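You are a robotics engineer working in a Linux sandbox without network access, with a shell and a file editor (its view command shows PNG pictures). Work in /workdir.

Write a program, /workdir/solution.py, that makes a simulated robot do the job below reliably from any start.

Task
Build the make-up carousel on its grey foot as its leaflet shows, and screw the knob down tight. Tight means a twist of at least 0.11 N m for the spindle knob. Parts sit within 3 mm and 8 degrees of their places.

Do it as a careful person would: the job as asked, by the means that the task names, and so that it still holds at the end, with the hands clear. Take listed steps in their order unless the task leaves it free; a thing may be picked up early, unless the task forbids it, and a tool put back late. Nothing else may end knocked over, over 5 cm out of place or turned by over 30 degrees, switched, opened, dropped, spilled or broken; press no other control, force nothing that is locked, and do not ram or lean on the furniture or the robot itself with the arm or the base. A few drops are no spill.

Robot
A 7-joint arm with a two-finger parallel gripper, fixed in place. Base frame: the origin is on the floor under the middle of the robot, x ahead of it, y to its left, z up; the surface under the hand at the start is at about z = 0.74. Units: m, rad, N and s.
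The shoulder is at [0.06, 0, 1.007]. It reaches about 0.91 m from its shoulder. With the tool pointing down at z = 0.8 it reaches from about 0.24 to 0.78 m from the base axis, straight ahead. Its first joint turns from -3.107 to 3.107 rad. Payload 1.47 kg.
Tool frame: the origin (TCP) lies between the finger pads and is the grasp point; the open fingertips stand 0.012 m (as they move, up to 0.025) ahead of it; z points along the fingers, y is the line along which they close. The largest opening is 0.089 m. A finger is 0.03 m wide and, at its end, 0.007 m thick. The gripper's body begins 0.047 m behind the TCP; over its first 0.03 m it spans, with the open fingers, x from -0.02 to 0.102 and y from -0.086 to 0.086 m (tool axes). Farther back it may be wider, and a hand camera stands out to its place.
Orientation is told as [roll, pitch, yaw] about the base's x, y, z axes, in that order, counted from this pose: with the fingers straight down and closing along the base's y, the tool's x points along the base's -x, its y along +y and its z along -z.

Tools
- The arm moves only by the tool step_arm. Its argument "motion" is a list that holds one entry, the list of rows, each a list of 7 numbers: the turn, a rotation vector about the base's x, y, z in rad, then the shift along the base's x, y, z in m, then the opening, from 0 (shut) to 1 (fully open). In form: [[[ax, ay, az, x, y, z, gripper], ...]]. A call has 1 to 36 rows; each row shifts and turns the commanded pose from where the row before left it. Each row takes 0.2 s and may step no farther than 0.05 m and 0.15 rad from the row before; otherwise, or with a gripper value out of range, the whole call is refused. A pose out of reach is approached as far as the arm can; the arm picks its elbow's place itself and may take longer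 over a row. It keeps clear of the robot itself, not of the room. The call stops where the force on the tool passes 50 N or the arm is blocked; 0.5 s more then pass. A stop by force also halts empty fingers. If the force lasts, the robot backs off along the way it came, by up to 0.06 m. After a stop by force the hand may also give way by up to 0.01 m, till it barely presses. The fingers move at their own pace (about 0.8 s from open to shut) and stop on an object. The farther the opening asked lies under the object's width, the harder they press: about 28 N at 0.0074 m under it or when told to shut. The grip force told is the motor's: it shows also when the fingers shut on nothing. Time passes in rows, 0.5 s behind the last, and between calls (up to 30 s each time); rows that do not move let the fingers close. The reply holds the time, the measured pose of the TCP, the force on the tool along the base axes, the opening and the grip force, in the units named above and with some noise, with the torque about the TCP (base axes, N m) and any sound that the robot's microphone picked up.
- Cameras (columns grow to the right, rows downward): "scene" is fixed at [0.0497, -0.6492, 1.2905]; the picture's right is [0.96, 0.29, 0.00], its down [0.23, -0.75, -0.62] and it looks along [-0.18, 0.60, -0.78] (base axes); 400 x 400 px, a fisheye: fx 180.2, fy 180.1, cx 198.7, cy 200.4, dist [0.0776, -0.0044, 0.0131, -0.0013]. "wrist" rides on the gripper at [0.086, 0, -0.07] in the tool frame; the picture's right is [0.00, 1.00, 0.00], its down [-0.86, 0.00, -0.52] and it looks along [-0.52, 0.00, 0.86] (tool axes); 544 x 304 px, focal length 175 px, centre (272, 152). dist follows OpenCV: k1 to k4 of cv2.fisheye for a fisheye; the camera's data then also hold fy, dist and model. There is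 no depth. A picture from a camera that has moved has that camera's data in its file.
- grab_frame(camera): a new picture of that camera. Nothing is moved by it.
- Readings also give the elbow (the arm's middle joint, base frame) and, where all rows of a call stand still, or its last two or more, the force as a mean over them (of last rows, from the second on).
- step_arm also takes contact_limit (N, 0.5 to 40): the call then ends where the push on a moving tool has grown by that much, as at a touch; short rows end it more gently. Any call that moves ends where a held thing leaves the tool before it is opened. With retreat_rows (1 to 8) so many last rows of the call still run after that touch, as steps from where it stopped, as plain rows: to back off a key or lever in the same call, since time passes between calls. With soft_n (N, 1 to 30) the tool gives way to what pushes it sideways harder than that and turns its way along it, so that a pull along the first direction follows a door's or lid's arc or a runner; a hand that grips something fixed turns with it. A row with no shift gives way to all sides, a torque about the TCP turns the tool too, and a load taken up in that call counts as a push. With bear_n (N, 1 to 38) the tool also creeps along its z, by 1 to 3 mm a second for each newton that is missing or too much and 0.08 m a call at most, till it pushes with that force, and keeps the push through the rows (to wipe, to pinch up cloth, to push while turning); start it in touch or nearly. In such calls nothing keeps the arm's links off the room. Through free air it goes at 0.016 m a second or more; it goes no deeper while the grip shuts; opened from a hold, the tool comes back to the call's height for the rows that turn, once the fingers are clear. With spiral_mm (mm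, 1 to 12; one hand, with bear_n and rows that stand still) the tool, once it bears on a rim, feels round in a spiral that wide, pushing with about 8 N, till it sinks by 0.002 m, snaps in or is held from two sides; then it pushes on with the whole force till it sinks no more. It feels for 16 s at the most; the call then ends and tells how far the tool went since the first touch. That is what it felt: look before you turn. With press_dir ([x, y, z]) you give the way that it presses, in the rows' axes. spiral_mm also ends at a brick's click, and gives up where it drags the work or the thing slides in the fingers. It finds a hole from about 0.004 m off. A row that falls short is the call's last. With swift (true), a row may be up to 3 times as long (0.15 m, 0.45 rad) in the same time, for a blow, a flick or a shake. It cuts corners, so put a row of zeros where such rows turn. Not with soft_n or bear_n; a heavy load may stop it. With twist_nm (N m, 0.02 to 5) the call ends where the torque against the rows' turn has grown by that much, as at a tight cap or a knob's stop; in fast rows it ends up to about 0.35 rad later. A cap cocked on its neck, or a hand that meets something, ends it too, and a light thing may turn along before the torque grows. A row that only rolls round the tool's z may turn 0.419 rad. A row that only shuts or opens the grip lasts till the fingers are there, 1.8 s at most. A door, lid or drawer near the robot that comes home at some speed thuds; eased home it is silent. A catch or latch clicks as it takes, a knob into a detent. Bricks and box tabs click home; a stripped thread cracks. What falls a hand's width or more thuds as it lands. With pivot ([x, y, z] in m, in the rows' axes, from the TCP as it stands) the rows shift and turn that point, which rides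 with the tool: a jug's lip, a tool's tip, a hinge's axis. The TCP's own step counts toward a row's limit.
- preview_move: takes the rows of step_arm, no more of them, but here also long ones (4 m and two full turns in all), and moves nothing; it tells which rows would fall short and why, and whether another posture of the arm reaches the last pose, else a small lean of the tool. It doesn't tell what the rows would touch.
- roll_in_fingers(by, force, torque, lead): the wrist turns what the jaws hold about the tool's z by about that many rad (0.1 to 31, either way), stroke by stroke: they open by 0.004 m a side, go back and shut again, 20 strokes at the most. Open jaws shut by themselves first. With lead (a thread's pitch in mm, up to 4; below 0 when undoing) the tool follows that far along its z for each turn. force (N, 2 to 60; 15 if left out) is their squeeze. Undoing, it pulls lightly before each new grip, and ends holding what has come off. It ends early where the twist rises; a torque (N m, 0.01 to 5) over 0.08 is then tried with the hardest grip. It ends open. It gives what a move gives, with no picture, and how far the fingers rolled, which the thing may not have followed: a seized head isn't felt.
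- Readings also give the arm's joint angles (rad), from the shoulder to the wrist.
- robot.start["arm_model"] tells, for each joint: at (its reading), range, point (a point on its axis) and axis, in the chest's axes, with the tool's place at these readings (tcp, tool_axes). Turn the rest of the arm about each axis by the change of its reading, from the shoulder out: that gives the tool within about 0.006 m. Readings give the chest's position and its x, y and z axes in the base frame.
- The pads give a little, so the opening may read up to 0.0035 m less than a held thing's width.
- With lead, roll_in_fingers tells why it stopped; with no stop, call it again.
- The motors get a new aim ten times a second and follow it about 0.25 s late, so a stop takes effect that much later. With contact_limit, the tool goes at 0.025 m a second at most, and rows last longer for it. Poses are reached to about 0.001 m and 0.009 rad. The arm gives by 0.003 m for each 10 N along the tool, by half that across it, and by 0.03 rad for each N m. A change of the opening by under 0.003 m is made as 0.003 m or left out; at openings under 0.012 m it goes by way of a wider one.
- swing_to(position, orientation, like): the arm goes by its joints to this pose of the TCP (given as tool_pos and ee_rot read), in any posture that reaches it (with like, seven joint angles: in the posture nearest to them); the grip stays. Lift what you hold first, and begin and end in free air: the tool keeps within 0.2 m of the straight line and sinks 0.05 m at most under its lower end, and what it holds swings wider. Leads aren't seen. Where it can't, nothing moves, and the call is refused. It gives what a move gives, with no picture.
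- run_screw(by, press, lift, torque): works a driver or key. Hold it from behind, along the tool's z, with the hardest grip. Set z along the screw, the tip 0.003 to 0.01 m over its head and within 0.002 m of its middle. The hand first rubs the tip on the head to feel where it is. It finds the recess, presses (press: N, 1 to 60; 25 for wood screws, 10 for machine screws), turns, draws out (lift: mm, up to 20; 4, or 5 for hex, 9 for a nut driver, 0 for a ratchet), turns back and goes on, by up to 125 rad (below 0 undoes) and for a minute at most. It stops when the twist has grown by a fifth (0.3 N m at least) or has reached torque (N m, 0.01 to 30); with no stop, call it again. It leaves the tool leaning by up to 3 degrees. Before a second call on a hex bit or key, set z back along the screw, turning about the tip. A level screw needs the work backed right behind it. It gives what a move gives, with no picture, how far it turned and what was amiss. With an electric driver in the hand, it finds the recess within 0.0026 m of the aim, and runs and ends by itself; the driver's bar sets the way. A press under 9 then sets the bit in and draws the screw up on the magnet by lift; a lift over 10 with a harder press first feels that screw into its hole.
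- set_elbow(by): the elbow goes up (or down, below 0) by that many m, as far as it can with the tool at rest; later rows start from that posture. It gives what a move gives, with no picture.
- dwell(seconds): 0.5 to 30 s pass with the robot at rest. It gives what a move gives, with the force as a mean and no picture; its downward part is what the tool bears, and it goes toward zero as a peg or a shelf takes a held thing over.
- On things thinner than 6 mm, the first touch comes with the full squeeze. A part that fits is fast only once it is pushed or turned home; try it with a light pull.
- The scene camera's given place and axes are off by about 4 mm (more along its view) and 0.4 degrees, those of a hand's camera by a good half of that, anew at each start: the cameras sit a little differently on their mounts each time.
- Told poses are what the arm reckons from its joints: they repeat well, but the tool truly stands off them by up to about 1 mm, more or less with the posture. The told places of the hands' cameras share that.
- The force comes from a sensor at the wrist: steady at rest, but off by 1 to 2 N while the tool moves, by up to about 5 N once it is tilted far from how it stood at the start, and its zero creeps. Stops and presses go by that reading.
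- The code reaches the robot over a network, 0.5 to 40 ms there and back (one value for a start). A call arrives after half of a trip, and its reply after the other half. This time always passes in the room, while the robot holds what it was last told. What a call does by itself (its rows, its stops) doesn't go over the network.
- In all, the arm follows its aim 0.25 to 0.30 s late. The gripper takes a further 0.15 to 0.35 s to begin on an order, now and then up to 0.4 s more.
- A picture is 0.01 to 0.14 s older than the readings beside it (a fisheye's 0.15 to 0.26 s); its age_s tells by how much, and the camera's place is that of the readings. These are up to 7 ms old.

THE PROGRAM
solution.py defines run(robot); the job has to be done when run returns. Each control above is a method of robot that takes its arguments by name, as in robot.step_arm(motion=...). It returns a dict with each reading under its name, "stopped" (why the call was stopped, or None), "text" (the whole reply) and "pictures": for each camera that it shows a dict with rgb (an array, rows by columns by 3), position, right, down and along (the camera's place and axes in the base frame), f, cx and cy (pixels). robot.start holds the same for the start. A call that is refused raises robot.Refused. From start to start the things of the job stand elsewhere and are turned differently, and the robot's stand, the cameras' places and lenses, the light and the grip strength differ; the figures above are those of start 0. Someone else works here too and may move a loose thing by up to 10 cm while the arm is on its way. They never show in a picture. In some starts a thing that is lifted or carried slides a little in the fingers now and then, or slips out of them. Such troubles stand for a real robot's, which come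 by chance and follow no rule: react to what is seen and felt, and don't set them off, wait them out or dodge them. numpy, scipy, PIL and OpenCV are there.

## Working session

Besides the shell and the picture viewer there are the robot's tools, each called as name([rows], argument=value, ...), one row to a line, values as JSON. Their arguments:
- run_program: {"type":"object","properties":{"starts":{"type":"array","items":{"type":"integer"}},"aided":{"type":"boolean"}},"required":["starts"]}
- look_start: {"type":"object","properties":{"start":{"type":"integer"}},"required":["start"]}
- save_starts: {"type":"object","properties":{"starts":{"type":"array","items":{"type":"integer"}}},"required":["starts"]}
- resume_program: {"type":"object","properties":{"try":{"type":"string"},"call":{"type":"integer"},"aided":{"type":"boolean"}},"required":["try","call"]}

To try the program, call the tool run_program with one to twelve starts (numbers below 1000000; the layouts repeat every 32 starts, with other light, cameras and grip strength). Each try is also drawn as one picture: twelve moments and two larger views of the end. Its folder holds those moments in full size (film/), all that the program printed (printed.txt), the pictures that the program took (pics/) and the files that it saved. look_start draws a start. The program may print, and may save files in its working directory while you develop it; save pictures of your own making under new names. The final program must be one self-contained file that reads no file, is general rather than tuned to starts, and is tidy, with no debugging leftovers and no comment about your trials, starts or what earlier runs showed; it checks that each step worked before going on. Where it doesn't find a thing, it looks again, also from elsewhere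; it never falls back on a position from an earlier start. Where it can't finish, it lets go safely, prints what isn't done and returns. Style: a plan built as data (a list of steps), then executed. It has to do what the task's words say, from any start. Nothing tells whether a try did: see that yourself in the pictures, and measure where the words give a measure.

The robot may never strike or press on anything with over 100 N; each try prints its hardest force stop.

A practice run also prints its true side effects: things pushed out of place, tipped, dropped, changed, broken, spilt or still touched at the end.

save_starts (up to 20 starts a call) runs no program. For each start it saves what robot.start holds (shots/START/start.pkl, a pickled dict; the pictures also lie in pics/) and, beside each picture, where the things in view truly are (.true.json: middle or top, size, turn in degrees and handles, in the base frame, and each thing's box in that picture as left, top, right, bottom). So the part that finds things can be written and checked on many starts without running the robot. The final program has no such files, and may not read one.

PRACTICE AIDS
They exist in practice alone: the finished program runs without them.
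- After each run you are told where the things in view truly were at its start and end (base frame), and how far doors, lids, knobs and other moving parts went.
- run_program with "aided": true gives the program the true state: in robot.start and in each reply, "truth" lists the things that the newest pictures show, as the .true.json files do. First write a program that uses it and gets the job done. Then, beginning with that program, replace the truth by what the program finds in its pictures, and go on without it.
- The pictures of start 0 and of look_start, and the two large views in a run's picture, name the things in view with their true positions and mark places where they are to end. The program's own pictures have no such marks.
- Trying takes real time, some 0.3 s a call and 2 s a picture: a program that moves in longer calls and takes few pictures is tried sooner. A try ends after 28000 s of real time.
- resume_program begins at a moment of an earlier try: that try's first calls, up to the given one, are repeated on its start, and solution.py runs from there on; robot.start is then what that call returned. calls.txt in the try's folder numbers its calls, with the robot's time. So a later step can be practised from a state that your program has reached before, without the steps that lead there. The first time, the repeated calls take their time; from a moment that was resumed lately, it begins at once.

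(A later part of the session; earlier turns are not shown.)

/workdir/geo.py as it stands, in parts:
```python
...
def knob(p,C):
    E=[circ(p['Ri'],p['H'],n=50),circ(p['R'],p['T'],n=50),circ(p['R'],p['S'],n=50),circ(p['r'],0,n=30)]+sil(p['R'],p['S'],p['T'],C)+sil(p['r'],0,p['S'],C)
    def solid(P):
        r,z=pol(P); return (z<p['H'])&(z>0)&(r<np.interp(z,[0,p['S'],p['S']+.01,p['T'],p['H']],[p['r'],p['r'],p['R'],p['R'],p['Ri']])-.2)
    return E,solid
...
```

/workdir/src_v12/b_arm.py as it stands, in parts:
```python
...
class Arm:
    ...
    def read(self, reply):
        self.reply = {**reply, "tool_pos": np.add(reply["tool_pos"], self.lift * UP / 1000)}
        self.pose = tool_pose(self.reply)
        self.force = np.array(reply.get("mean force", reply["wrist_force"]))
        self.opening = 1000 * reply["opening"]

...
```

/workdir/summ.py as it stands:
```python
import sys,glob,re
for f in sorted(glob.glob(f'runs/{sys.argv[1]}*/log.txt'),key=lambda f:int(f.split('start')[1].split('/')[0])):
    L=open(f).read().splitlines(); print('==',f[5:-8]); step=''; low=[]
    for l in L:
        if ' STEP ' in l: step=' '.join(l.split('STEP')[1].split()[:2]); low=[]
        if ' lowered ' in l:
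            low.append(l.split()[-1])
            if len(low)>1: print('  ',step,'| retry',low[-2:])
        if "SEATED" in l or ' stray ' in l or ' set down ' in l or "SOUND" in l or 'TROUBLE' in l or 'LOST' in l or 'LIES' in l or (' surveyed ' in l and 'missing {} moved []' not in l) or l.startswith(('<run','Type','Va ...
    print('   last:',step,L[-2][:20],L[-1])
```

```bash
cd /workdir && python summ.py 075 | grep -v "cup . | retry\|SEATED ball\|last:\|make room" | cut -c1-170 | head -60; grep -h "STEP screw" -A12 runs/075_start1194/log.txt runs/075_start1186/log.txt | cut -c1-200 | grep -v "sight\|carousel\|cup"; grep -h SOUND runs/07[45]*/log.txt | cut -c1-120 | sed 's/c[0-9]*//' | sort | uniq -c
```

```text
== 075_start1006
   find the | [59 #13 c42] TROUBLE the foot is not where it was || []
   divider 4 | retry ['85.00', '84.80']
   divider 4 | retry ['84.80', '0.30']
   collar over | retry ['8.00', '-0.30']
== 075_start1025
== 075_start1045
   ball 6 | [316 #45 c201] TROUBLE the cup is not where it was || []
   divider 1 | [598 #80 c382] SEATED divider 3  | err [-0.  -0.5 -0. ] mytilt 0 yaw -1 tilt 0
   divider 3 | [741 #93 c468] SEATED divider 3  | err [ 0.3 -0.3 -0. ] mytilt 0 yaw 0 tilt 0
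   divider 4 | [808 #97 c503] set down divider [ 394. -524.  740.] | err [ -11. -350.  -32.] mytilt 0 yaw 69 tilt 0
   divider 4 | [808 #97 c503] TROUBLE the divider does not go in || []
   divider 4 | retry ['20.10', '-0.00']
== 075_start1055
   divider 2 | retry ['85.10', '85.30']
   divider 2 | retry ['85.30', '0.20']
   collar over | retry ['6.80', '-0.70']
   cup 4 | [1251 #117 c669] set down cup [516. 424. 740.] | err [ 194.   -30.  -101.5] mytilt 0 yaw 0 tilt 0
== 075_start1063
   column over | [422 #56 c271] TROUBLE stopped in row 13: the held thing left the tool; the commanded pose is now the measured one || ['stopped in row 13: the held thing
   column over | [422 #57 c272] LOST column [-30.06  -0.13  81.6 ] [475.   509.8  919.46] 
   column over | [467 #63 c299] stray column [496.89 455.88 759.67] 0.54 [503.9  442.59 768.  ] | err [ 0.6  0.4 -0.2] mytilt 82 yaw 20 tilt 82
   column over | [548 #76 c349] set down column [154. 632. 740.] | err [-335.   221.    19.5] mytilt 0 yaw 41 tilt 82
   divider 3 | [804 #99 c501] SEATED divider 3  | err [-1.  0. -0.] mytilt 0 yaw -1 tilt 0
   divider 4 | [886 #107 c551] SEATED divider 3  | err [0.5 0.2 0. ] mytilt 0 yaw 1 tilt 0
== 075_start1077
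   divider 2 | retry ['89.30', '89.60']
   divider 2 | retry ['89.60', '4.40']
   divider 2 | [589 #72 c375] SEATED divider 3  | err [ 0.  -0.4 -0. ] mytilt 0 yaw 0 tilt 0
   divider 3 | [613 #74 c387] TROUBLE stopped in row 3: the held thing left the tool; the commanded pose is now the measured one || ['stopped in row 3: the held thing lef
   divider 3 | [613 #75 c388] LOST divider [-0.07 -0.1  60.43] [ 530.   -337.8   843.63] 
   divider 3 | [654 #81 c414] stray divider [ 529.09 -338.85  745.  ] 0.39 [ 560.06 -335.27  770.  ] | err [ 0.1  0.2 -0. ] mytilt 0 yaw 0 tilt 0
   divider 3 | [677 #84 c426] stray divider [ 532.9  -378.15  745.  ] 0.00 [ 550.06 -349.77  748.  ] | err [-0.1 -0.2 -0. ] mytilt 0 yaw 1 tilt 0
   divider 3 | [701 #87 c438] stray divider [ 529.32 -338.93  745.  ] 0.41 [ 562.06 -293.77  743.  ] | err [0.3 0.1 0. ] mytilt 0 yaw 0 tilt 0
   divider 4 | [900 #111 c557] SEATED divider 3  | err [-1.6 -0.7 -0. ] mytilt 0 yaw -0 tilt 0
   deck onto | [916 #114 c569] TROUBLE stopped in row 5: the held thing left the tool; the commanded pose is now the measured one || ['stopped in row 5: the held thing le
   deck onto | [916 #115 c570] LOST deck [ -0.24 -66.53  31.93] [521.3    0.2  792.23] 
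   deck onto | [958 #121 c596] stray deck [520.22  65.88 740.  ] 0.62 [477.42  90.73 743.  ] | err [ 0.2 -0.1  0. ] mytilt 0 yaw -0 tilt 0
   collar over | retry ['8.30', '0.00']
== 075_start1091
   find the | [59 #13 c42] TROUBLE the foot is not where it was || []
== 075_start1102
   ball 5 | [270 #39 c176] TROUBLE a pose was out of reach || ["out of reach, approached as far as the arm can: row 2 (row 2: the arm would meet the robot's body; short b
   divider 2 | [670 #84 c423] SEATED divider 3  | err [-0.6 -0.2  0. ] mytilt 0 yaw -1 tilt 0
   collar over | retry ['7.50', '-0.10']
   cup 2 | [1205 #119 c648] TROUBLE the cup is not where it was || []
   cup 2 | [1248 #125 c674] stray cup [ 400.74 -306.28  740.  ] 0.69 [ 406.36 -300.97  758.  ] | err [-0.3 -0.3  0.5] mytilt 0 yaw 0 tilt 0
== 075_start1186
== 075_start1194
   collar over | retry ['7.90', '7.80']
   collar over | retry ['7.80', '-0.00']
== 075_start1217
   divider 4 | [677 #76 c421] UNSEATED divider 1  | err [-0.9  0.2 -0. ] mytilt 0 yaw -0 tilt 0
   divider 4 | [698 #79 c433] SEATED divider 3  | err [-0.9  0.2 -0. ] mytilt 0 yaw -0 tilt 0
   collar over | [799 #90 c498] UNSEATED collar 1  | err [-1.5 -0.9 -0. ] mytilt 0 yaw 0 tilt 0
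   collar over | [821 #93 c510] SEATED collar 3  | err [-1.5 -0.9 -0. ] mytilt 0 yaw 0 tilt 0
== 075_start1239
   collar over | [714 #84 c458] TROUBLE the cup is not where it was || []
[904 #102 c569] STEP screw the knob down tight
[958 #102 c575] rolled None 12.01 [165.1  543.8  914.82] 0.57
[1013 #102 c576] rolled None 12.01 [164.4  544.2  913.72] 1.14
[1067 #102 c577] rolled None 12.01 [165.   543.7  911.72] 1.70
[1080 #102 c578] rolled the twist at the wrist rose to the torque asked for 0.47 [165.8  544.3  911.82] 2.20
[1085 #102 c580] gripped knob 29.20 [-2.21  0.81  1.24] [-0.05, -0.13, 0.0]
[1087 #102 c581] turned None 3.10 [-2.72 -4.3  13.89] [-0.12, -0.07, 0.09] [165.1  544.7  912.52]
[1090 #102 c582] turned None 3.05 [-2.21 -4.16 13.87] [-0.1, -0.07, 0.1] [165.1  544.9  912.32]
[1092 #102 c583] turned None 3.00 [-2.25 -4.31 14.29] [-0.21, -0.02, 0.11] [165.2  544.9  912.22]
[1094 #102 c584] turned None 2.96 [-2.69 -4.13 13.97] [-0.15, -0.09, 0.1] [165.3  545.1  911.92]
[1096 #102 c585] turned None 2.90 [-2.85 -4.   13.86] [-0.15, -0.16, 0.17] [165.4  545.1  911.82]
[1098 #102 c586] turned None 2.85 [-2.32 -3.93 13.63] [-0.21, -0.13, 0.16] [165.4  545.2  911.62]
[1100 #102 c587] turned None 2.80 [-2.07 -4.15 13.64] [-0.17, -0.07, 0.16] [165.4  545.2  911.52]
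--
[869 #94 c528] STEP screw the knob down tight
[925 #94 c534] rolled None 12.01 [521.3 416.1 915.5] 0.56
[980 #94 c535] rolled None 12.01 [521.1 416.  913.3] 1.13
[1036 #94 c536] rolled None 12.01 [520.8 415.7 911.4] 1.70
[1050 #94 c537] rolled the twist at the wrist rose to the torque asked for 0.47 [520.4 415.7 911.5] 2.21
[1055 #94 c539] gripped knob 30.00 [-0.27  0.25  1.46] [-0.02, -0.04, -0.01]
[1057 #94 c540] turned None 3.10 [-3.29 -2.88 13.14] [-0.09, -0.01, 0.03] [520.9 415.9 911.2]
[1060 #94 c541] turned None 3.04 [-3.25 -3.1  13.78] [-0.07, -0.02, 0.03] [521.  416.1 910.3]
[1062 #94 c542] turned None 3.00 [-3.12 -2.82 13.61] [-0.1, -0.02, 0.0] [521.7 416.5 909.4]
[1064 #94 c543] turned None 2.94 [-2.06 -1.8  13.08] [-0.09, -0.06, -0.05] [521.9 416.4 908.2]
[1066 #94 c544] turned None 2.89 [-2.34 -2.64 14.26] [-0.13, -0.03, 0.05] [522.2 416.5 907.1]
[1068 #94 c545] turned None 2.85 [-2.14 -2.46 14.01] [-0.1, -0.03, 0.1] [522.3 416.6 906.9]
[1070 #94 c546] turned None 2.80 [-2.38 -2.02 13.97] [-0.13, 0.0, 0.11] [522.4 416.6 906.5]
```

```bash
cd /workdir && for f in runs/075_start*/log.txt runs/074_start*/log.txt runs/059_start*/log.txt; do python - $f <<'E'
import sys,re
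L=open(sys.argv[1]).read()
T=[(float(m.group(1)),float(m.group(2)),float(m.group(3))) for m in re.finditer(r'turned \S.*?\[ *\S+ +\S+ +(\S+) *\] \[\S+ \S+ (\S+)\] \[.* (\S+) *\]',L)]
G=re.findall(r'gripped knob.* (\S+)\]\n',L); R=re.findall(r'rolled .*? (\d+\.\d+) \[',L)
print(sys.argv[1][5:-8],R,G,' '.join(f'{t[1]:.2f}' for t in T),'dz',round(T[0][2]-T[-1][2],1) if T else '')
E
done | cut -c1-200; grep -h "STEP screw" -A22 runs/075_start1194/log.txt | cut -c1-200 | tail -11
```

```text
075_start1006 ['12.01', '12.01', '12.01', '0.19'] ['0.01'] 0.08 0.09 0.12 0.14 0.17 0.16 0.07 0.15 0.18 0.18 dz 1.4
075_start1025 ['12.01', '12.01', '12.01', '0.52'] ['0.02'] -0.04 -0.02 0.02 0.09 0.13 0.14 0.16 0.17 0.19 dz 4.4
075_start1045 ['12.01', '12.01', '12.01', '0.37'] ['-0.02'] 0.14 0.14 0.17 0.20 0.22 dz 0.1
075_start1055 ['12.01', '12.01', '12.01', '0.47'] ['-0.01'] 0.06 0.09 0.12 0.09 0.14 0.12 -0.04 0.12 0.17 0.18 dz 2.7
075_start1063 ['12.01', '12.01', '12.01', '0.37'] ['0.0'] 0.07 0.11 0.00 0.11 0.14 0.16 0.18 0.20 dz 1.0
075_start1077 ['12.01', '12.01', '12.01', '0.54'] ['0.0'] 0.09 0.11 0.13 0.17 0.18 dz 0.2
075_start1091 ['12.01', '12.01', '12.01', '0.54'] ['-0.03'] 0.01 0.03 0.04 0.06 0.09 0.12 0.14 0.17 dz 0.9
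075_start1102 ['12.01', '12.01', '12.01', '0.17'] ['0.01'] 0.00 -0.06 0.07 0.07 0.12 0.14 0.14 0.16 0.18 dz 2.9
075_start1186 ['12.01', '12.01', '12.01', '0.47'] ['-0.01'] 0.03 0.03 0.00 -0.05 0.05 0.10 0.11 0.12 0.11 0.15 0.18 dz 5.4
075_start1194 ['12.01', '12.01', '12.01', '0.47'] ['0.0'] 0.09 0.10 0.11 0.10 0.17 0.16 0.16 0.15 0.19 0.39 dz 1.4
075_start1217 ['12.01', '12.01', '12.01', '0.54'] ['0.04'] 0.09 0.11 0.13 0.15 0.18 0.17 0.20 0.19 dz 0.4
075_start1239 ['12.01', '12.01', '12.01', '0.37'] ['-0.02'] 0.11 0.07 0.12 0.12 0.13 0.15 0.07 0.15 0.09 0.04 0.16 0.17 dz 4.1
074_start1023 ['12.01', '12.01', '12.01', '0.52'] ['0.02'] 0.08 0.11 0.12 0.13 0.18 0.17 dz 0.8
074_start1028 ['12.01', '12.01', '12.01', '0.47'] ['0.01'] 0.10 0.14 0.16 0.17 0.19 dz 0.2
074_start1050 ['12.01', '12.01', '12.01', '0.37'] ['0.0'] 0.12 0.12 0.17 0.18 dz 0.1
074_start1069 ['12.01', '12.01', '12.01', '0.35'] ['0.0'] 0.13 0.07 0.15 0.16 0.19 0.17 dz 0.4
074_start1093 ['12.01', '12.01', '12.01', '0.47'] ['-0.02'] 0.02 0.08 0.05 0.12 0.12 0.15 0.17 dz 1.7
074_start1121 ['12.01', '12.01', '12.01', '0.47'] ['0.0'] 0.05 0.07 0.08 0.04 -0.07 -0.01 0.07 0.09 0.13 0.14 0.16 0.17 dz 5.5
074_start1142 ['12.01', '12.01', '12.01', '0.17'] ['-0.03'] 0.07 0.03 0.09 0.11 0.13 0.13 dz 0.6
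074_start1173 ['12.01', '12.01', '12.01', '0.47'] ['-0.01'] 0.11 0.12 0.16 0.16 0.16 0.18 0.22 dz 0.3
074_start1212 ['12.01', '12.01', '12.01', '0.52'] ['0.0'] 0.14 0.13 0.14 0.16 0.19 0.20 dz 0.4
074_start1227 ['12.01', '12.01', '12.01', '0.49'] ['-0.01'] 0.09 0.11 0.12 0.14 0.16 0.16 dz 0.4
074_start1239 [] []  dz 
074_start408 ['12.01', '12.01', '12.01', '0.17'] ['0.02'] 0.13 0.13 0.14 0.18 0.17 0.20 0.21 dz 0.4
059_start372 ['12.01', '12.01', '12.01', '0.47'] ['0.02'] 0.10 0.12 0.14 0.14 0.10 0.16 0.11 0.16 0.21 dz 2.1
059_start373 ['12.01', '12.01', '12.01', '0.56'] ['0.01'] 0.12 0.15 0.15 0.17 0.19 dz 0.2
059_start374 ['12.01', '12.01', '12.01', '0.47'] ['-0.01'] 0.10 0.09 0.11 0.13 0.12 0.20 0.18 dz 0.4
059_start375 ['12.01', '12.01', '12.01', '0.37'] ['0.01'] 0.11 0.14 0.14 0.14 0.15 0.17 0.11 0.14 0.10 0.06 0.17 0.20 dz 3.5
059_start376 ['12.01', '12.01', '12.01', '0.47'] ['0.01'] -0.01 0.05 0.02 0.05 0.09 0.10 0.13 0.14 0.15 0.14 0.19 0.18 dz 3.5
059_start377 ['12.01', '12.01', '12.01', '0.47'] ['-0.03'] 0.06 0.08 0.10 0.12 0.11 0.13 0.13 dz 0.5
059_start378 ['12.01', '12.01', '12.01', '0.17'] ['0.03'] 0.03 0.00 -0.02 -0.02 0.01 0.08 0.12 0.14 0.18 0.17 0.20 0.21 dz 7.6
059_start379 ['12.01', '12.01', '12.01', '0.47'] ['0.01'] 0.07 0.09 0.12 0.09 0.14 0.16 0.18 dz 0.8
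059_start380 ['12.01', '12.01', '12.01', '0.37'] ['0.0'] 0.08 0.11 0.14 0.15 0.16 0.16 dz 0.6
059_start381 ['12.01', '12.01', '12.01', '0.47'] ['-0.03'] 0.05 0.05 0.07 0.11 0.12 0.13 0.13 dz 0.7
059_start382 ['12.01', '12.01', '12.01', '0.47'] ['-0.03'] 0.02 0.05 0.05 0.05 0.08 0.10 0.12 0.16 0.16 dz 1.6
059_start383 ['12.01', '12.01', '12.01', '0.19'] ['-0.04'] 0.03 0.03 0.06 0.07 0.09 0.06 0.02 0.07 0.13 0.11 dz 2.7
[1100 #102 c587] turned None 2.80 [-2.07 -4.15 13.64] [-0.17, -0.07, 0.16] [165.4  545.2  911.52]
[1102 #102 c588] turned None 2.75 [-2.42 -3.86 13.75] [-0.19, -0.13, 0.15] [165.6  545.2  911.42]
[1104 #102 c589] turned None 2.70 [-2.73 -4.19 14.25] [-0.23, -0.13, 0.19] [165.7  545.3  911.42]
[1107 #102 c590] turned None 2.66 [-2.27 -4.46 14.47] [-0.19, -0.1, 0.39] [165.8  545.5  911.12]
[1115 #103 c597] carousel [165.43 545.13 740.  ] r[0.0, -0.0, 2.279] 0.55 | err [0.4 0.1 0.5] mytilt 0 yaw -0 tilt 0
[1115 #103 c597] STEP cup 1 into its hole
[1124 #104 c601] sight cup [601.73 392.57 740.  ] r[-0.0, -0.0, 1.843] 0.79 | err [-0.3  0.6  0.5] mytilt 0 yaw 0 tilt 0
[1126 #105 c603] sight cup [601.85 392.   740.  ] r[-0.0, -0.0, 1.838] 0.63 | err [-0.1  0.   0.5] mytilt 0 yaw 0 tilt 0
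[1133 #105 c607] seat cost 0.25
[1143 #106 c611] hold cup [-0.16  0.07 49.02] r[-2.492, 1.912, -0.007] -0.50 0.37 0.37 | err [-0.3  0.6 -0.6] mytilt 0 yaw 0 tilt 0
[1143 #106 c611] carousel [165.54 545.   740.  ] r[0.0, -0.0, 2.281] 0.61 | err [0.5 0.  0.5] mytilt 0 yaw -0 tilt 0
```

```bash
cd /workdir && ls && wc -l src/*.py && diff -r src src_v12 && echo same; grep -n "slack" src/*.py
```

```text
build.sh
data
dev.py
dl.sh
dl2.sh
e.py
e0.pkl
e1.py
e2.py
e3.py
ed.py
exp
final.py
geo.py
geo2.py
lib0.py
mk.sh
pics
runs
shots
show.py
solution.py
src
src_v1
src_v10
src_v11
src_v12
src_v2
src_v3
src_v4
src_v5
src_v6
src_v7
src_v8
src_v9
start0
summ.py
t1.py
t10.py
t11.py
t12.py
t13.py
t14.py
t15.py
t16.py
t17.py
t18.py
t19.py
t2.py
t20.py
t21.py
t22.py
t23.py
t24.py
t25.py
t26.py
t27.py
t28.py
t29.py
t3.py
t30.py
t31.py
t32.py
t33.py
t34.py
t35.py
t36.py
t37.py
t38.py
t39.py
t4.py
t40.py
t41.py
t42.py
t43.py
t44.py
t45.py
t46.py
t47.py
t48.py
t49.py
t5.py
t50.py
t51.py
t52.py
t53.py
t54.py
t55.py
t56.py
t57.py
t58.py
t59.py
t6.py
t60.py
t61.py
t62.py
t63.py
t64.py
t65.py
t66.py
t67.py
t68.py
t69.py
t7.py
t70.py
t71.py
t72.py
t73.py
t74.py
t75.py
t76.py
t77.py
t78.py
t79.py
t8.py
t80.py
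t81.py
t82.py
t83.py
t84.py
t85.py
t86.py
t87.py
t88.py
t89.py
t9.py
t90.py
unused.py
v
   121 src/a_base.py
   144 src/b_arm.py
   181 src/c_shapes.py
   312 src/d_vision.py
   121 src/e1_scene.py
   128 src/e2_locate.py
   157 src/f1_grasp.py
   268 src/f2_scene.py
   696 src/g_build.py
    81 src/z_debug.py
  2209 total
same
src/b_arm.py:122:    def go(self, poses, slack=0.0):
src/b_arm.py:123:        """A move through free air, which may fall short by slack; what the arm then reads corrects the aim a little."""
src/b_arm.py:124:        if not self.follow(poses + poses[-1:] * 2) and (self.reply["stopped"] or np.linalg.norm(self.pose.p - poses[-1].p) > slack):
src/d_vision.py:279:def fit(views, bodies, slack=LEVEL, others=(), reaches=REACHES, pivot=None, camera_slack=None):
src/d_vision.py:282:    slack is the expected error of each pose: a shift, and a turn about the pivot or else about the body's own origin.
src/d_vision.py:283:    With camera_slack the camera moves on its mount too, and the wide open fingers count as well.
src/d_vision.py:287:    stiffness = 1 / np.r_[np.tile(slack, len(bodies)), camera_slack or (1e-6,) * 6] ** 2
src/d_vision.py:289:    fingers = [Trace(view, Thing(FINGERS, view.tool @ Pose(-20 * UP)), ()) for view in views if camera_slack]
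src/d_vision.py:310:        if camera_slack:
src/e2_locate.py:80:def best_fit(views, shape, poses, others, slack=ANY_WAY, reaches=(5, 4) + REACHES):
src/e2_locate.py:84:        (move,), (support,) = fit(views, [[thing]], slack, others, reaches, thing.middle)
src/g_build.py:72:            fit(views, [], reaches=(7, 6, 5, 4, 3, 2, 1.5), camera_slack=(3, 3, 3, 1e-6, 1e-6, 1e-6))
src/g_build.py:92:                       camera_slack=(2.5, 2.5, 2.5, 0.005, 0.005, 0.005))
src/g_build.py:205:                arm.go(line(arm.aim, way[0]), slack=12.0)
src/g_build.py:208:                arm.go([pose for here, there in zip([arm.aim, *way[1:]], way[1:]) for pose in line(here, there, stride)], slack=12.0)
src/g_build.py:578:        slack = arm.reply["torque"][2]
src/g_build.py:585:            twists.append(arm.reply["torque"][2] - slack)
```

```bash
cd /workdir && sed -n 1,360p src/g_build.py
```

```text
# ---------------------------------------------------------------- the builder

SURVEY_HEIGHT = 1070.0
THREAD_PITCH = 1.25
CARRY_STRIDE = 22.0
UPRIGHT_REACH = 672.0  # how far from the shoulder a part can be carried with the fingers straight down
DETOURS = ((None, 1), (0, 1), (100, 1), (0, 0.5), (100, 0.5), (0, 0), (100, 0), (200, 0))  # how far drawn in, and the share of the lean kept
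ATTEMPTS = 12
AWKWARD = 9.0  # a grasp that costs more is taken only for want of a better one


def same_shape_turns(shape):
    return HEADINGS[::24 // shape.order] if shape.order else HEADINGS


class Builder:
    def __init__(self, robot):
        self.robot, self.arm, self.scene = robot, Arm(robot), Scene()
        self.held = None  # in the tool's axes
        self.surveys = 0
        self.camera = Camera(self.picture())

    def note(self, *what):
        pass

    # -------- looking

    def picture(self):
        return {**self.arm.reply, "pictures": self.robot.grab_frame(camera="wrist")["pictures"]}

    def look(self):
        return View(self.picture(), self.camera)

    def in_hand(self):
        return [self.held.carried_by(self.arm.pose)] if self.held else []

    def overview(self, radius, side):
        arm = self.arm
        if arm.aim.p[2] < SURVEY_HEIGHT - 20:
            arm.follow(line(arm.aim, arm.aim.at_height(SURVEY_HEIGHT)))
        for farther in (0, 50, 100):
            lean = np.interp(radius + farther, (380, 580), (0.15, 0.4))
            if arm.swing(polar(radius + farther, side, SURVEY_HEIGHT, hand_axes(side + np.pi, -lean))):
                break
        arm.rest()
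        picture = self.picture()
        self.camera.learn_wood(picture["pictures"]["wrist"]["rgb"])
        return picture

    def find_foot(self, step):
        """Looks to one side after the other till the foot shows."""
        first, pictures, grid = azimuth(self.arm.pose.p), [], Grid(SHOULDER, 900, 4.0)
        for radius in (380, 520):
            for side in first + np.radians([0, 30, 60, -30, -60, 90, 120, -90]):
                pictures.append(self.overview(radius, np.clip(side, -2.6, 2.6)))
                score, _ = likeness(grid, [View(picture, self.camera) for picture in pictures], FOOT, np.ones((grid.count,) * 2, np.float32))
                if score.max() > LIKELY[FOOT]:
                    self.scene.carousel = standing(grid.best(score))
                    return
        raise Trouble("the foot is not to be seen")

    def survey(self):
        """Looks over the table, each time from other places, for the parts and for what is in the way."""
        self.arm.jaws = FULL_OPENING
        middle, wider = azimuth(self.scene.carousel.p) + np.radians((0, 11, -11)[self.surveys % 3]), 1 + 0.15 * (self.surveys % 4 > 1)
        places = [(380, side) for side in (50, 20, -10, -40, -70)] + [(580, side) for side in (-60, -42, -24, -6, 12, 30)]
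        pictures = [self.overview(radius, middle + wider * np.radians(side)) for radius, side in places]
        views = [View(picture, self.camera) for picture in pictures]
        if not self.surveys:
            fit(views, [], reaches=(7, 6, 5, 4, 3, 2, 1.5), camera_slack=(3, 3, 3, 1e-6, 1e-6, 1e-6))
        self.surveys += 1
        self.scene.update(views)
        self.note("surveyed", views)
        return views

    def take_stock(self, step):
        """Finds all parts, then learns from the foot, the dish and the deck how the camera sits on its mount and how high the tool stands."""
        scene, views = self.scene, self.survey()
        if scene.moved(views) or any(map(scene.missing, KIT)):
            views = self.survey()
        close = []
        for angle in (np.pi, np.pi / 3, 5 * np.pi / 3):
            self.travel(Pose(scene.carousel.p + 190 * UP, hand_axes(azimuth(scene.carousel.p) + angle)))
            close.append(self.look())
            self.check_scene(close[-1])
        if scene.fit_carousel(close, 10, np.arange(12) * np.pi / 36) < CONFIRMED:
            raise Trouble("the foot does not show clearly")
        bodies = [scene.placed()] + [[Thing(thing.shape, scene.fitted(thing, views, 6)[0])] for thing in scene.loose if thing.shape in (DISH, DECK)]
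        moves, _ = fit(views + close, bodies, (3, 3, 3, 1e-5, 1e-5, 0.05), reaches=(3, 3, 2.5, 2.5, *REACHES[2:]),
                       camera_slack=(2.5, 2.5, 2.5, 0.005, 0.005, 0.005))
        scene.carousel = (moves[0] @ scene.carousel).at_height(TABLE)
        self.arm.correct_height(np.clip(TABLE - 0.3 - np.median([move(things[0].pose.p)[2] for move, things in zip(moves, bodies)]), -3, 3))
        self.note("lift", self.arm.lift)
        self.note("carousel", scene.carousel)

    def look_round(self, point, distance, first=np.pi / 3):
        """Views of the point from three sides, each from about that far or as near as there is room."""
        room, side, views = self.scene.room(), azimuth(point), []
        self.arm.jaws = FULL_OPENING
        for angle in sorted(first + np.arange(3) * 2 * np.pi / 3, reverse=bool(self.arm.twist > np.pi)):
            axes = [turn(lean * toward(side - np.pi / 2)) @ hand_axes(side + angle) for lean in (0, 0.2, -0.2, 0.4, -0.4, 0.6, 0.8)]
            poses = [Pose(point - (distance + back) * R[:, 2], R) for back in (0, 40, 80, 120) for R in axes]
            for pose in islice((pose for pose in poses if room.is_roomy(pose)), 2):
                try:
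                    self.travel(pose)
                except Trouble:
                    continue
                views.append(self.look())
                break
        if len(views) < 2:
            raise Trouble("the camera cannot get there")
        return views

    def seek(self, shape, views, near, reach):
        """Has a close look wherever the views show something like a missing part."""
        best = (None, FAIR)
        for spot in islice(self.scene.stray_spots(shape, views, near, reach), 3):
            with suppress(Trouble):
                found = self.scene.find_stray(shape, self.look_round(spot, 70 + shape.radius, 0.7), spot)
                self.note("stray", *found, spot)
                best = max(best, found, key=lambda option: option[1])
            if best[1] > CLEAR:
                break
        if best[0]:
            self.scene.adopt(best[0])

    def seek_lost(self):
        """Looks for a part where it went astray; one that fell over the carousel may have gone into a seat by itself."""
        scene, lost = self.scene, self.scene.lost
        if lost and scene.missing(lost.shape):
            steps = [step for step in PLAN if step.shape is lost.shape and step.action is Builder.put_in]
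            over_carousel = apart(lost.middle, scene.carousel.p) < 100
            place = scene.carousel(steps[0].seat.p[2] * UP) if over_carousel else np.r_[lost.middle[:2], TABLE + 20]
            with suppress(Trouble):
                views = self.look_round(place, 170)
                if over_carousel:
                    scene.find_carousel(views)
                    scene.claim_seats(steps, views)
                if scene.missing(lost.shape):
                    self.seek(lost.shape, views, place, 170)

    def give_up_on(self, thing, why):
        self.scene.loose.remove(thing)
        self.scene.lost = thing
        raise Trouble(f"the {thing.shape.name} {why}")

    def check_scene(self, view):
        for thing in self.scene.moved([view]):
            self.scene.missed.append(thing)
            raise Trouble(f"the {thing.shape.name} is not where it was")

    def sight(self, thing, views):
        """Measures anew where a loose thing is: roughly in the first view, closely in the second."""
        scene, first = self.scene, len(views) == 1
        if hidden(thing, views[-1], scene.neighbours(thing)):
            return
        yaws = (0, -0.1, 0.1) if thing.shape.order and first else (0,)
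        if thing.shape is DIVIDER:  # it takes both views to tell where it stands along its length
            pose, support = scene.fitted(thing, views, 6 if first else 11, yaws)
            if not first and pose.tilt < 0.02:
                found, found_support = locate_upright(views, thing.middle, 30, scene.neighbours(thing))
                pose, support = max((pose, support), (found.pose, found_support), key=lambda option: option[1])
        else:
            pose, support = scene.fitted(thing, views[-1:], 10 if first else 4, yaws)
        self.note("sight", Thing(thing.shape, pose), support)
        doubts = sum(other.shape is thing.shape and apart(other.middle, thing.middle) < 15 for other in scene.mistakes)
        least = CONFIRMED + 0.13 * 0.6 ** doubts * (not first and thing.shape not in (BALL, DIVIDER))  # a toppled part fits a little
        if support < least or scene.gone(Thing(thing.shape, pose), views[-1]):
            scene.mistakes.append(thing)
            self.give_up_on(thing, "is not where it was")
        before, thing.pose = thing.pose, pose
        if pose.R[:, 0] @ before.R[:, 0] < 0:
            raise Trouble(f"the {thing.shape.name} stands the other way round")
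        self.check_scene(views[-1])

    def measure_carousel(self, view):
        scene, before = self.scene, self.scene.carousel
        support = scene.fit_carousel([view], 3, 0.06 * np.arange(-2, 3), self.in_hand())
        self.note("carousel", scene.carousel, support)
        if support < CONFIRMED or scene.gone(scene.placed()[0], view):
            scene.carousel = before
            raise Trouble("the carousel is not where it was")

    # -------- moving

    def carried_points(self):
        hand = hand_points(self.arm.jaws)
        return np.vstack([hand, self.held.pose(self.held.shape.cloud[::3])]) if self.held else hand

    def travel(self, goal):
        """Up, over and down to the goal; a part is carried gently and no higher than the way asks for."""
        arm, room, points = self.arm, self.scene.room(), self.carried_points()
        for margin, (pull, share) in product((18, 8, 4, 2, -2), DETOURS):
            corners = [arm.aim, goal]
            if pull is not None:  # a way round, nearer to the shoulder and with less of a lean
                radius = max(260.0, min(apart(pose.p, SHOULDER) for pose in corners) - pull)
                corners[1:1] = [polar(radius, azimuth(pose.p), pose.p[2], turn((share - 1) * heading_and_lean(pose.R)[1]) @ pose.R) for pose in corners]
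            way = [arm.aim] + arc(arm.aim, corners[1], arm.twist)
            for here, there in zip(corners[1:], corners[2:]):
                way += arc(here, there, twist(here))
            way = room.lifted(way, points, margin, 0.0 if self.held else CARRY_HEIGHT)
            if is_passable(way):
                arm.go(line(arm.aim, way[0]), slack=12.0)
                arm.straighten()
                stride = CARRY_STRIDE if self.held else ROW_SHIFT
                arm.go([pose for here, there in zip([arm.aim, *way[1:]], way[1:]) for pose in line(here, there, stride)], slack=12.0)
                arm.straighten()
                return arm.go_straight(goal)
        raise Trouble("there is no clear way")

    # -------- taking a part

    def best_grasp(self, things, seats=None, styles=STYLES, more=()):
        """The cheapest (cost, thing, tool pose) that takes one of the things and, where seats tells them for a hold, also puts it there."""
        best, whole_room = (np.inf, None, None), self.scene.room()
        for thing in things:
            room, far = self.scene.room(thing, more), 0.1 * apart(thing.middle, self.scene.carousel.p) * (thing.shape is DIVIDER and len(things) > 1)
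            for pitch, slide in styles:
                unusual, known, options = far + 4 * abs(pitch) * (thing.pose.tilt < 0.3) + 0.5 * (pitch != 0) + 0.3 * abs(slide), {}, []
                if unusual >= best[0]:
                    continue
                for tool in grasps(thing, pitch, slide):
                    held = thing.carried_by(tool.inverse())
                    options.append((unusual + room.grasp_cost(tool, grip_of(held)), tool, held))
                for cost, tool, held in sorted(options, key=lambda option: option[0]):
                    if cost >= best[0]:
                        break
                    if seats:
                        key = tuple(np.round(np.r_[held.pose.p, held.pose.R[:, 2], held.pose.R[0] * thing.shape.order], 1))
                        if key not in known:
                            known[key] = whole_room.seat_costs(held, seats(held)).min() + 2 * (np.pi - held.pose.tilt) * (thing.pose.tilt >= 0.3)
                        cost += known[key]
                    if cost < best[0]:
                        best = (cost, thing, tool)
        return best

    def take(self, thing, tool):
        """Looks at the thing from high and from low, then grips it with the tool at about that pose and lifts it."""
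        arm, scene = self.arm, self.scene
        if tool is None:
            scene.mistakes.append(thing)
            self.give_up_on(thing, "is out of the hand's reach")
        hold, grip = thing.pose.inverse() @ tool, grip_of(thing.carried_by(tool.inverse()))
        arm.jaws = grip.width + grip.play
        scene.bad_poses.append(tool)
        aside = 60 * tool.R[:, 1] * np.sign(tool.R[:, 1] @ (scene.carousel.p - tool.p)) * (grip is GRIPS[DIVIDER])
        self.travel(self.clear_above(tool.raised(LOOK_HEIGHT).shifted(aside)))
        views = [self.look()]
        self.sight(thing, views)
        up = uphill(tool.R[:, 1])
        back = up * (thing.heights[1] + 14 - tool(hand_points(grip.width))[:, 2].min()) / up[2]
        above = (thing.pose @ hold).shifted(back)
        arm.go(line(arm.aim, above.at_height(arm.aim.p[2])) + line(above.at_height(arm.aim.p[2]), above))
        views.append(self.look())
        self.sight(thing, views)
        tool = thing.pose @ hold
        arm.go_straight(tool.shifted(back))
        touched = not arm.feel(tool, 5.0, 3.0)
        if touched: self.note("touched", arm.pose.p[2] - tool.p[2], arm.force, arm.reply["stopped"])
        if arm.pose.p[2] > tool.p[2] + min(grip.depth - 1.2, 5.0):
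            self.give_up_on(thing, "is in the way of the fingers")
        if touched:
            arm.go_straight(arm.pose.raised(0.7))
        arm.set_jaws(grip.width - grip.squeeze)
        scene.loose.remove(thing)
        self.held = thing.carried_by(arm.pose.inverse())
        self.check_opening()
        if grip.rim:
            self.measure_hold(self.look(), scene.neighbours(thing))
        else:  # the closing fingers centre it
            self.held.pose.p[1] -= self.held.pose(grip.level * UP)[1]
        arm.go_straight(arm.aim.raised(20), 7.0)
        self.check_opening()
        scene.bad_poses.pop()

    def clear_above(self, pose):
        """The pose, or a higher one within reach where that gives the hand more room."""
        room, points = self.scene.room(), self.carried_points()
        higher = [pose.raised(by) for by in range(20, 101, 20) if Posture(pose.raised(by)).allowed(0)]
        return max([pose] + higher, key=lambda option: min(room.gap(option(points)), len(MARGINS) - 1))

    def measure_hold(self, view, others):
        """Finds where the closing fingers have pushed the part, which still stands where it stood."""
        gripped = self.held.carried_by(view.tool)
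        gripped = gripped.carried_by(search([view], [gripped], 3, others=others))
        (move,), _ = fit([view], [[gripped]], (2, 2, 1e-3, 1e-5, 1e-5, 0.05), others, REACHES[2:])
        self.held = gripped.carried_by(view.tool.inverse() @ move)
        self.note("gripped", self.held)

    def holds(self):
        return self.arm.opening > 1.2 and -3.0 < self.arm.opening - grip_of(self.held).width < 3.5

    def check_opening(self):
        if not self.holds():
            raise Trouble(f"the {self.held.shape.name} is not in the fingers")

    def check_hold(self, view):
        """Follows the part where it has slid down in the fingers."""
        self.check_opening()
        if self.held.shape not in (BALL, DIVIDER):
            held, lifts = self.held.carried_by(view.tool), np.arange(-18, 4.1, 0.5)
            merits = height_merits(view, held, self.scene.placed(), lifts)
            lift = lifts[merits.argmax()]
            if abs(lift) > 2 and merits.max() > 1.1 * merits[np.abs(lifts) < 1.6].max():
                self.held = held.carried_by(view.tool.inverse() @ Pose(lift * UP))
            self.note("hold", self.held, lift, merits.max(), merits[np.abs(lifts) < 1.6].max())

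    def let_go(self):
        grip, self.held = grip_of(self.held), None
        self.open_and_rise(grip)

    def open_and_rise(self, grip):
        self.arm.set_jaws(grip.width + 9)
        self.arm.go_straight(self.arm.aim.raised(30), 10.0)

    # -------- making room

    def set_down(self):
        """Stands the held part on a free spot of the table; where the hand cannot lean so far, it is laid on its side."""
        arm, scene, held = self.arm, self.scene, self.held
        room, places = scene.room(), list(scene.free_places(held.shape, arm.pose.p))
        for upright in (True, False):
            seats = resting_poses(places, upright, held)
            costs = room.seat_costs(held, seats) + np.linspace(0, 1.5, len(seats))
            if costs.min() < np.inf:
                break
        else:
            raise Trouble(f"there is no room to set the {held.shape.name} down")
        if not upright:
            costs += [room.righting_cost(Thing(held.shape, seat)) if cost < np.inf else 0.0 for seat, cost in zip(seats, costs)]
        seat = seats[costs.argmin()]
        thing, tool = Thing(held.shape, seat.at_height(TABLE) if upright else seat), seat @ held.pose.inverse()
        self.travel(tool.raised(35))
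        self.check_opening()
        arm.feel(tool.raised(-6), 3.0)
        self.let_go()
        scene.loose.append(thing)
        self.note("set down", thing)
        if thing.pose.tilt > 0:
            self.give_up_on(thing, "is only half turned over")
        return thing

    def way_aside(self, thing):
        """The cost and the tool pose of a grasp that lets the part be stood on the open table, or at least be laid there."""
        places = list(self.scene.free_places(thing.shape, thing.pose.p))[::3]
        styles = STYLES + LEANING * (thing.shape is DIVIDER and thing.pose.tilt > 0.3)
        cost, _, tool = self.best_grasp([thing], partial(resting_poses, places, True), styles)
        if cost > AWKWARD and thing.pose.tilt > 0.3:
            other_cost, _, other_tool = self.best_grasp([thing], partial(resting_poses, places, False), styles)
            if other_cost + 3 < cost:
                return other_cost, other_tool
        return cost, tool

    def set_aside(self, thing):
        """Takes a part, which may lie in any way, to the open table; where it is hemmed in, a neighbour goes first."""
        cost, tool = self.way_aside(thing)
        if cost > AWKWARD + 5:
            for other in sorted(self.scene.loose, key=lambda other: apart(other.middle, thing.middle)):
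```

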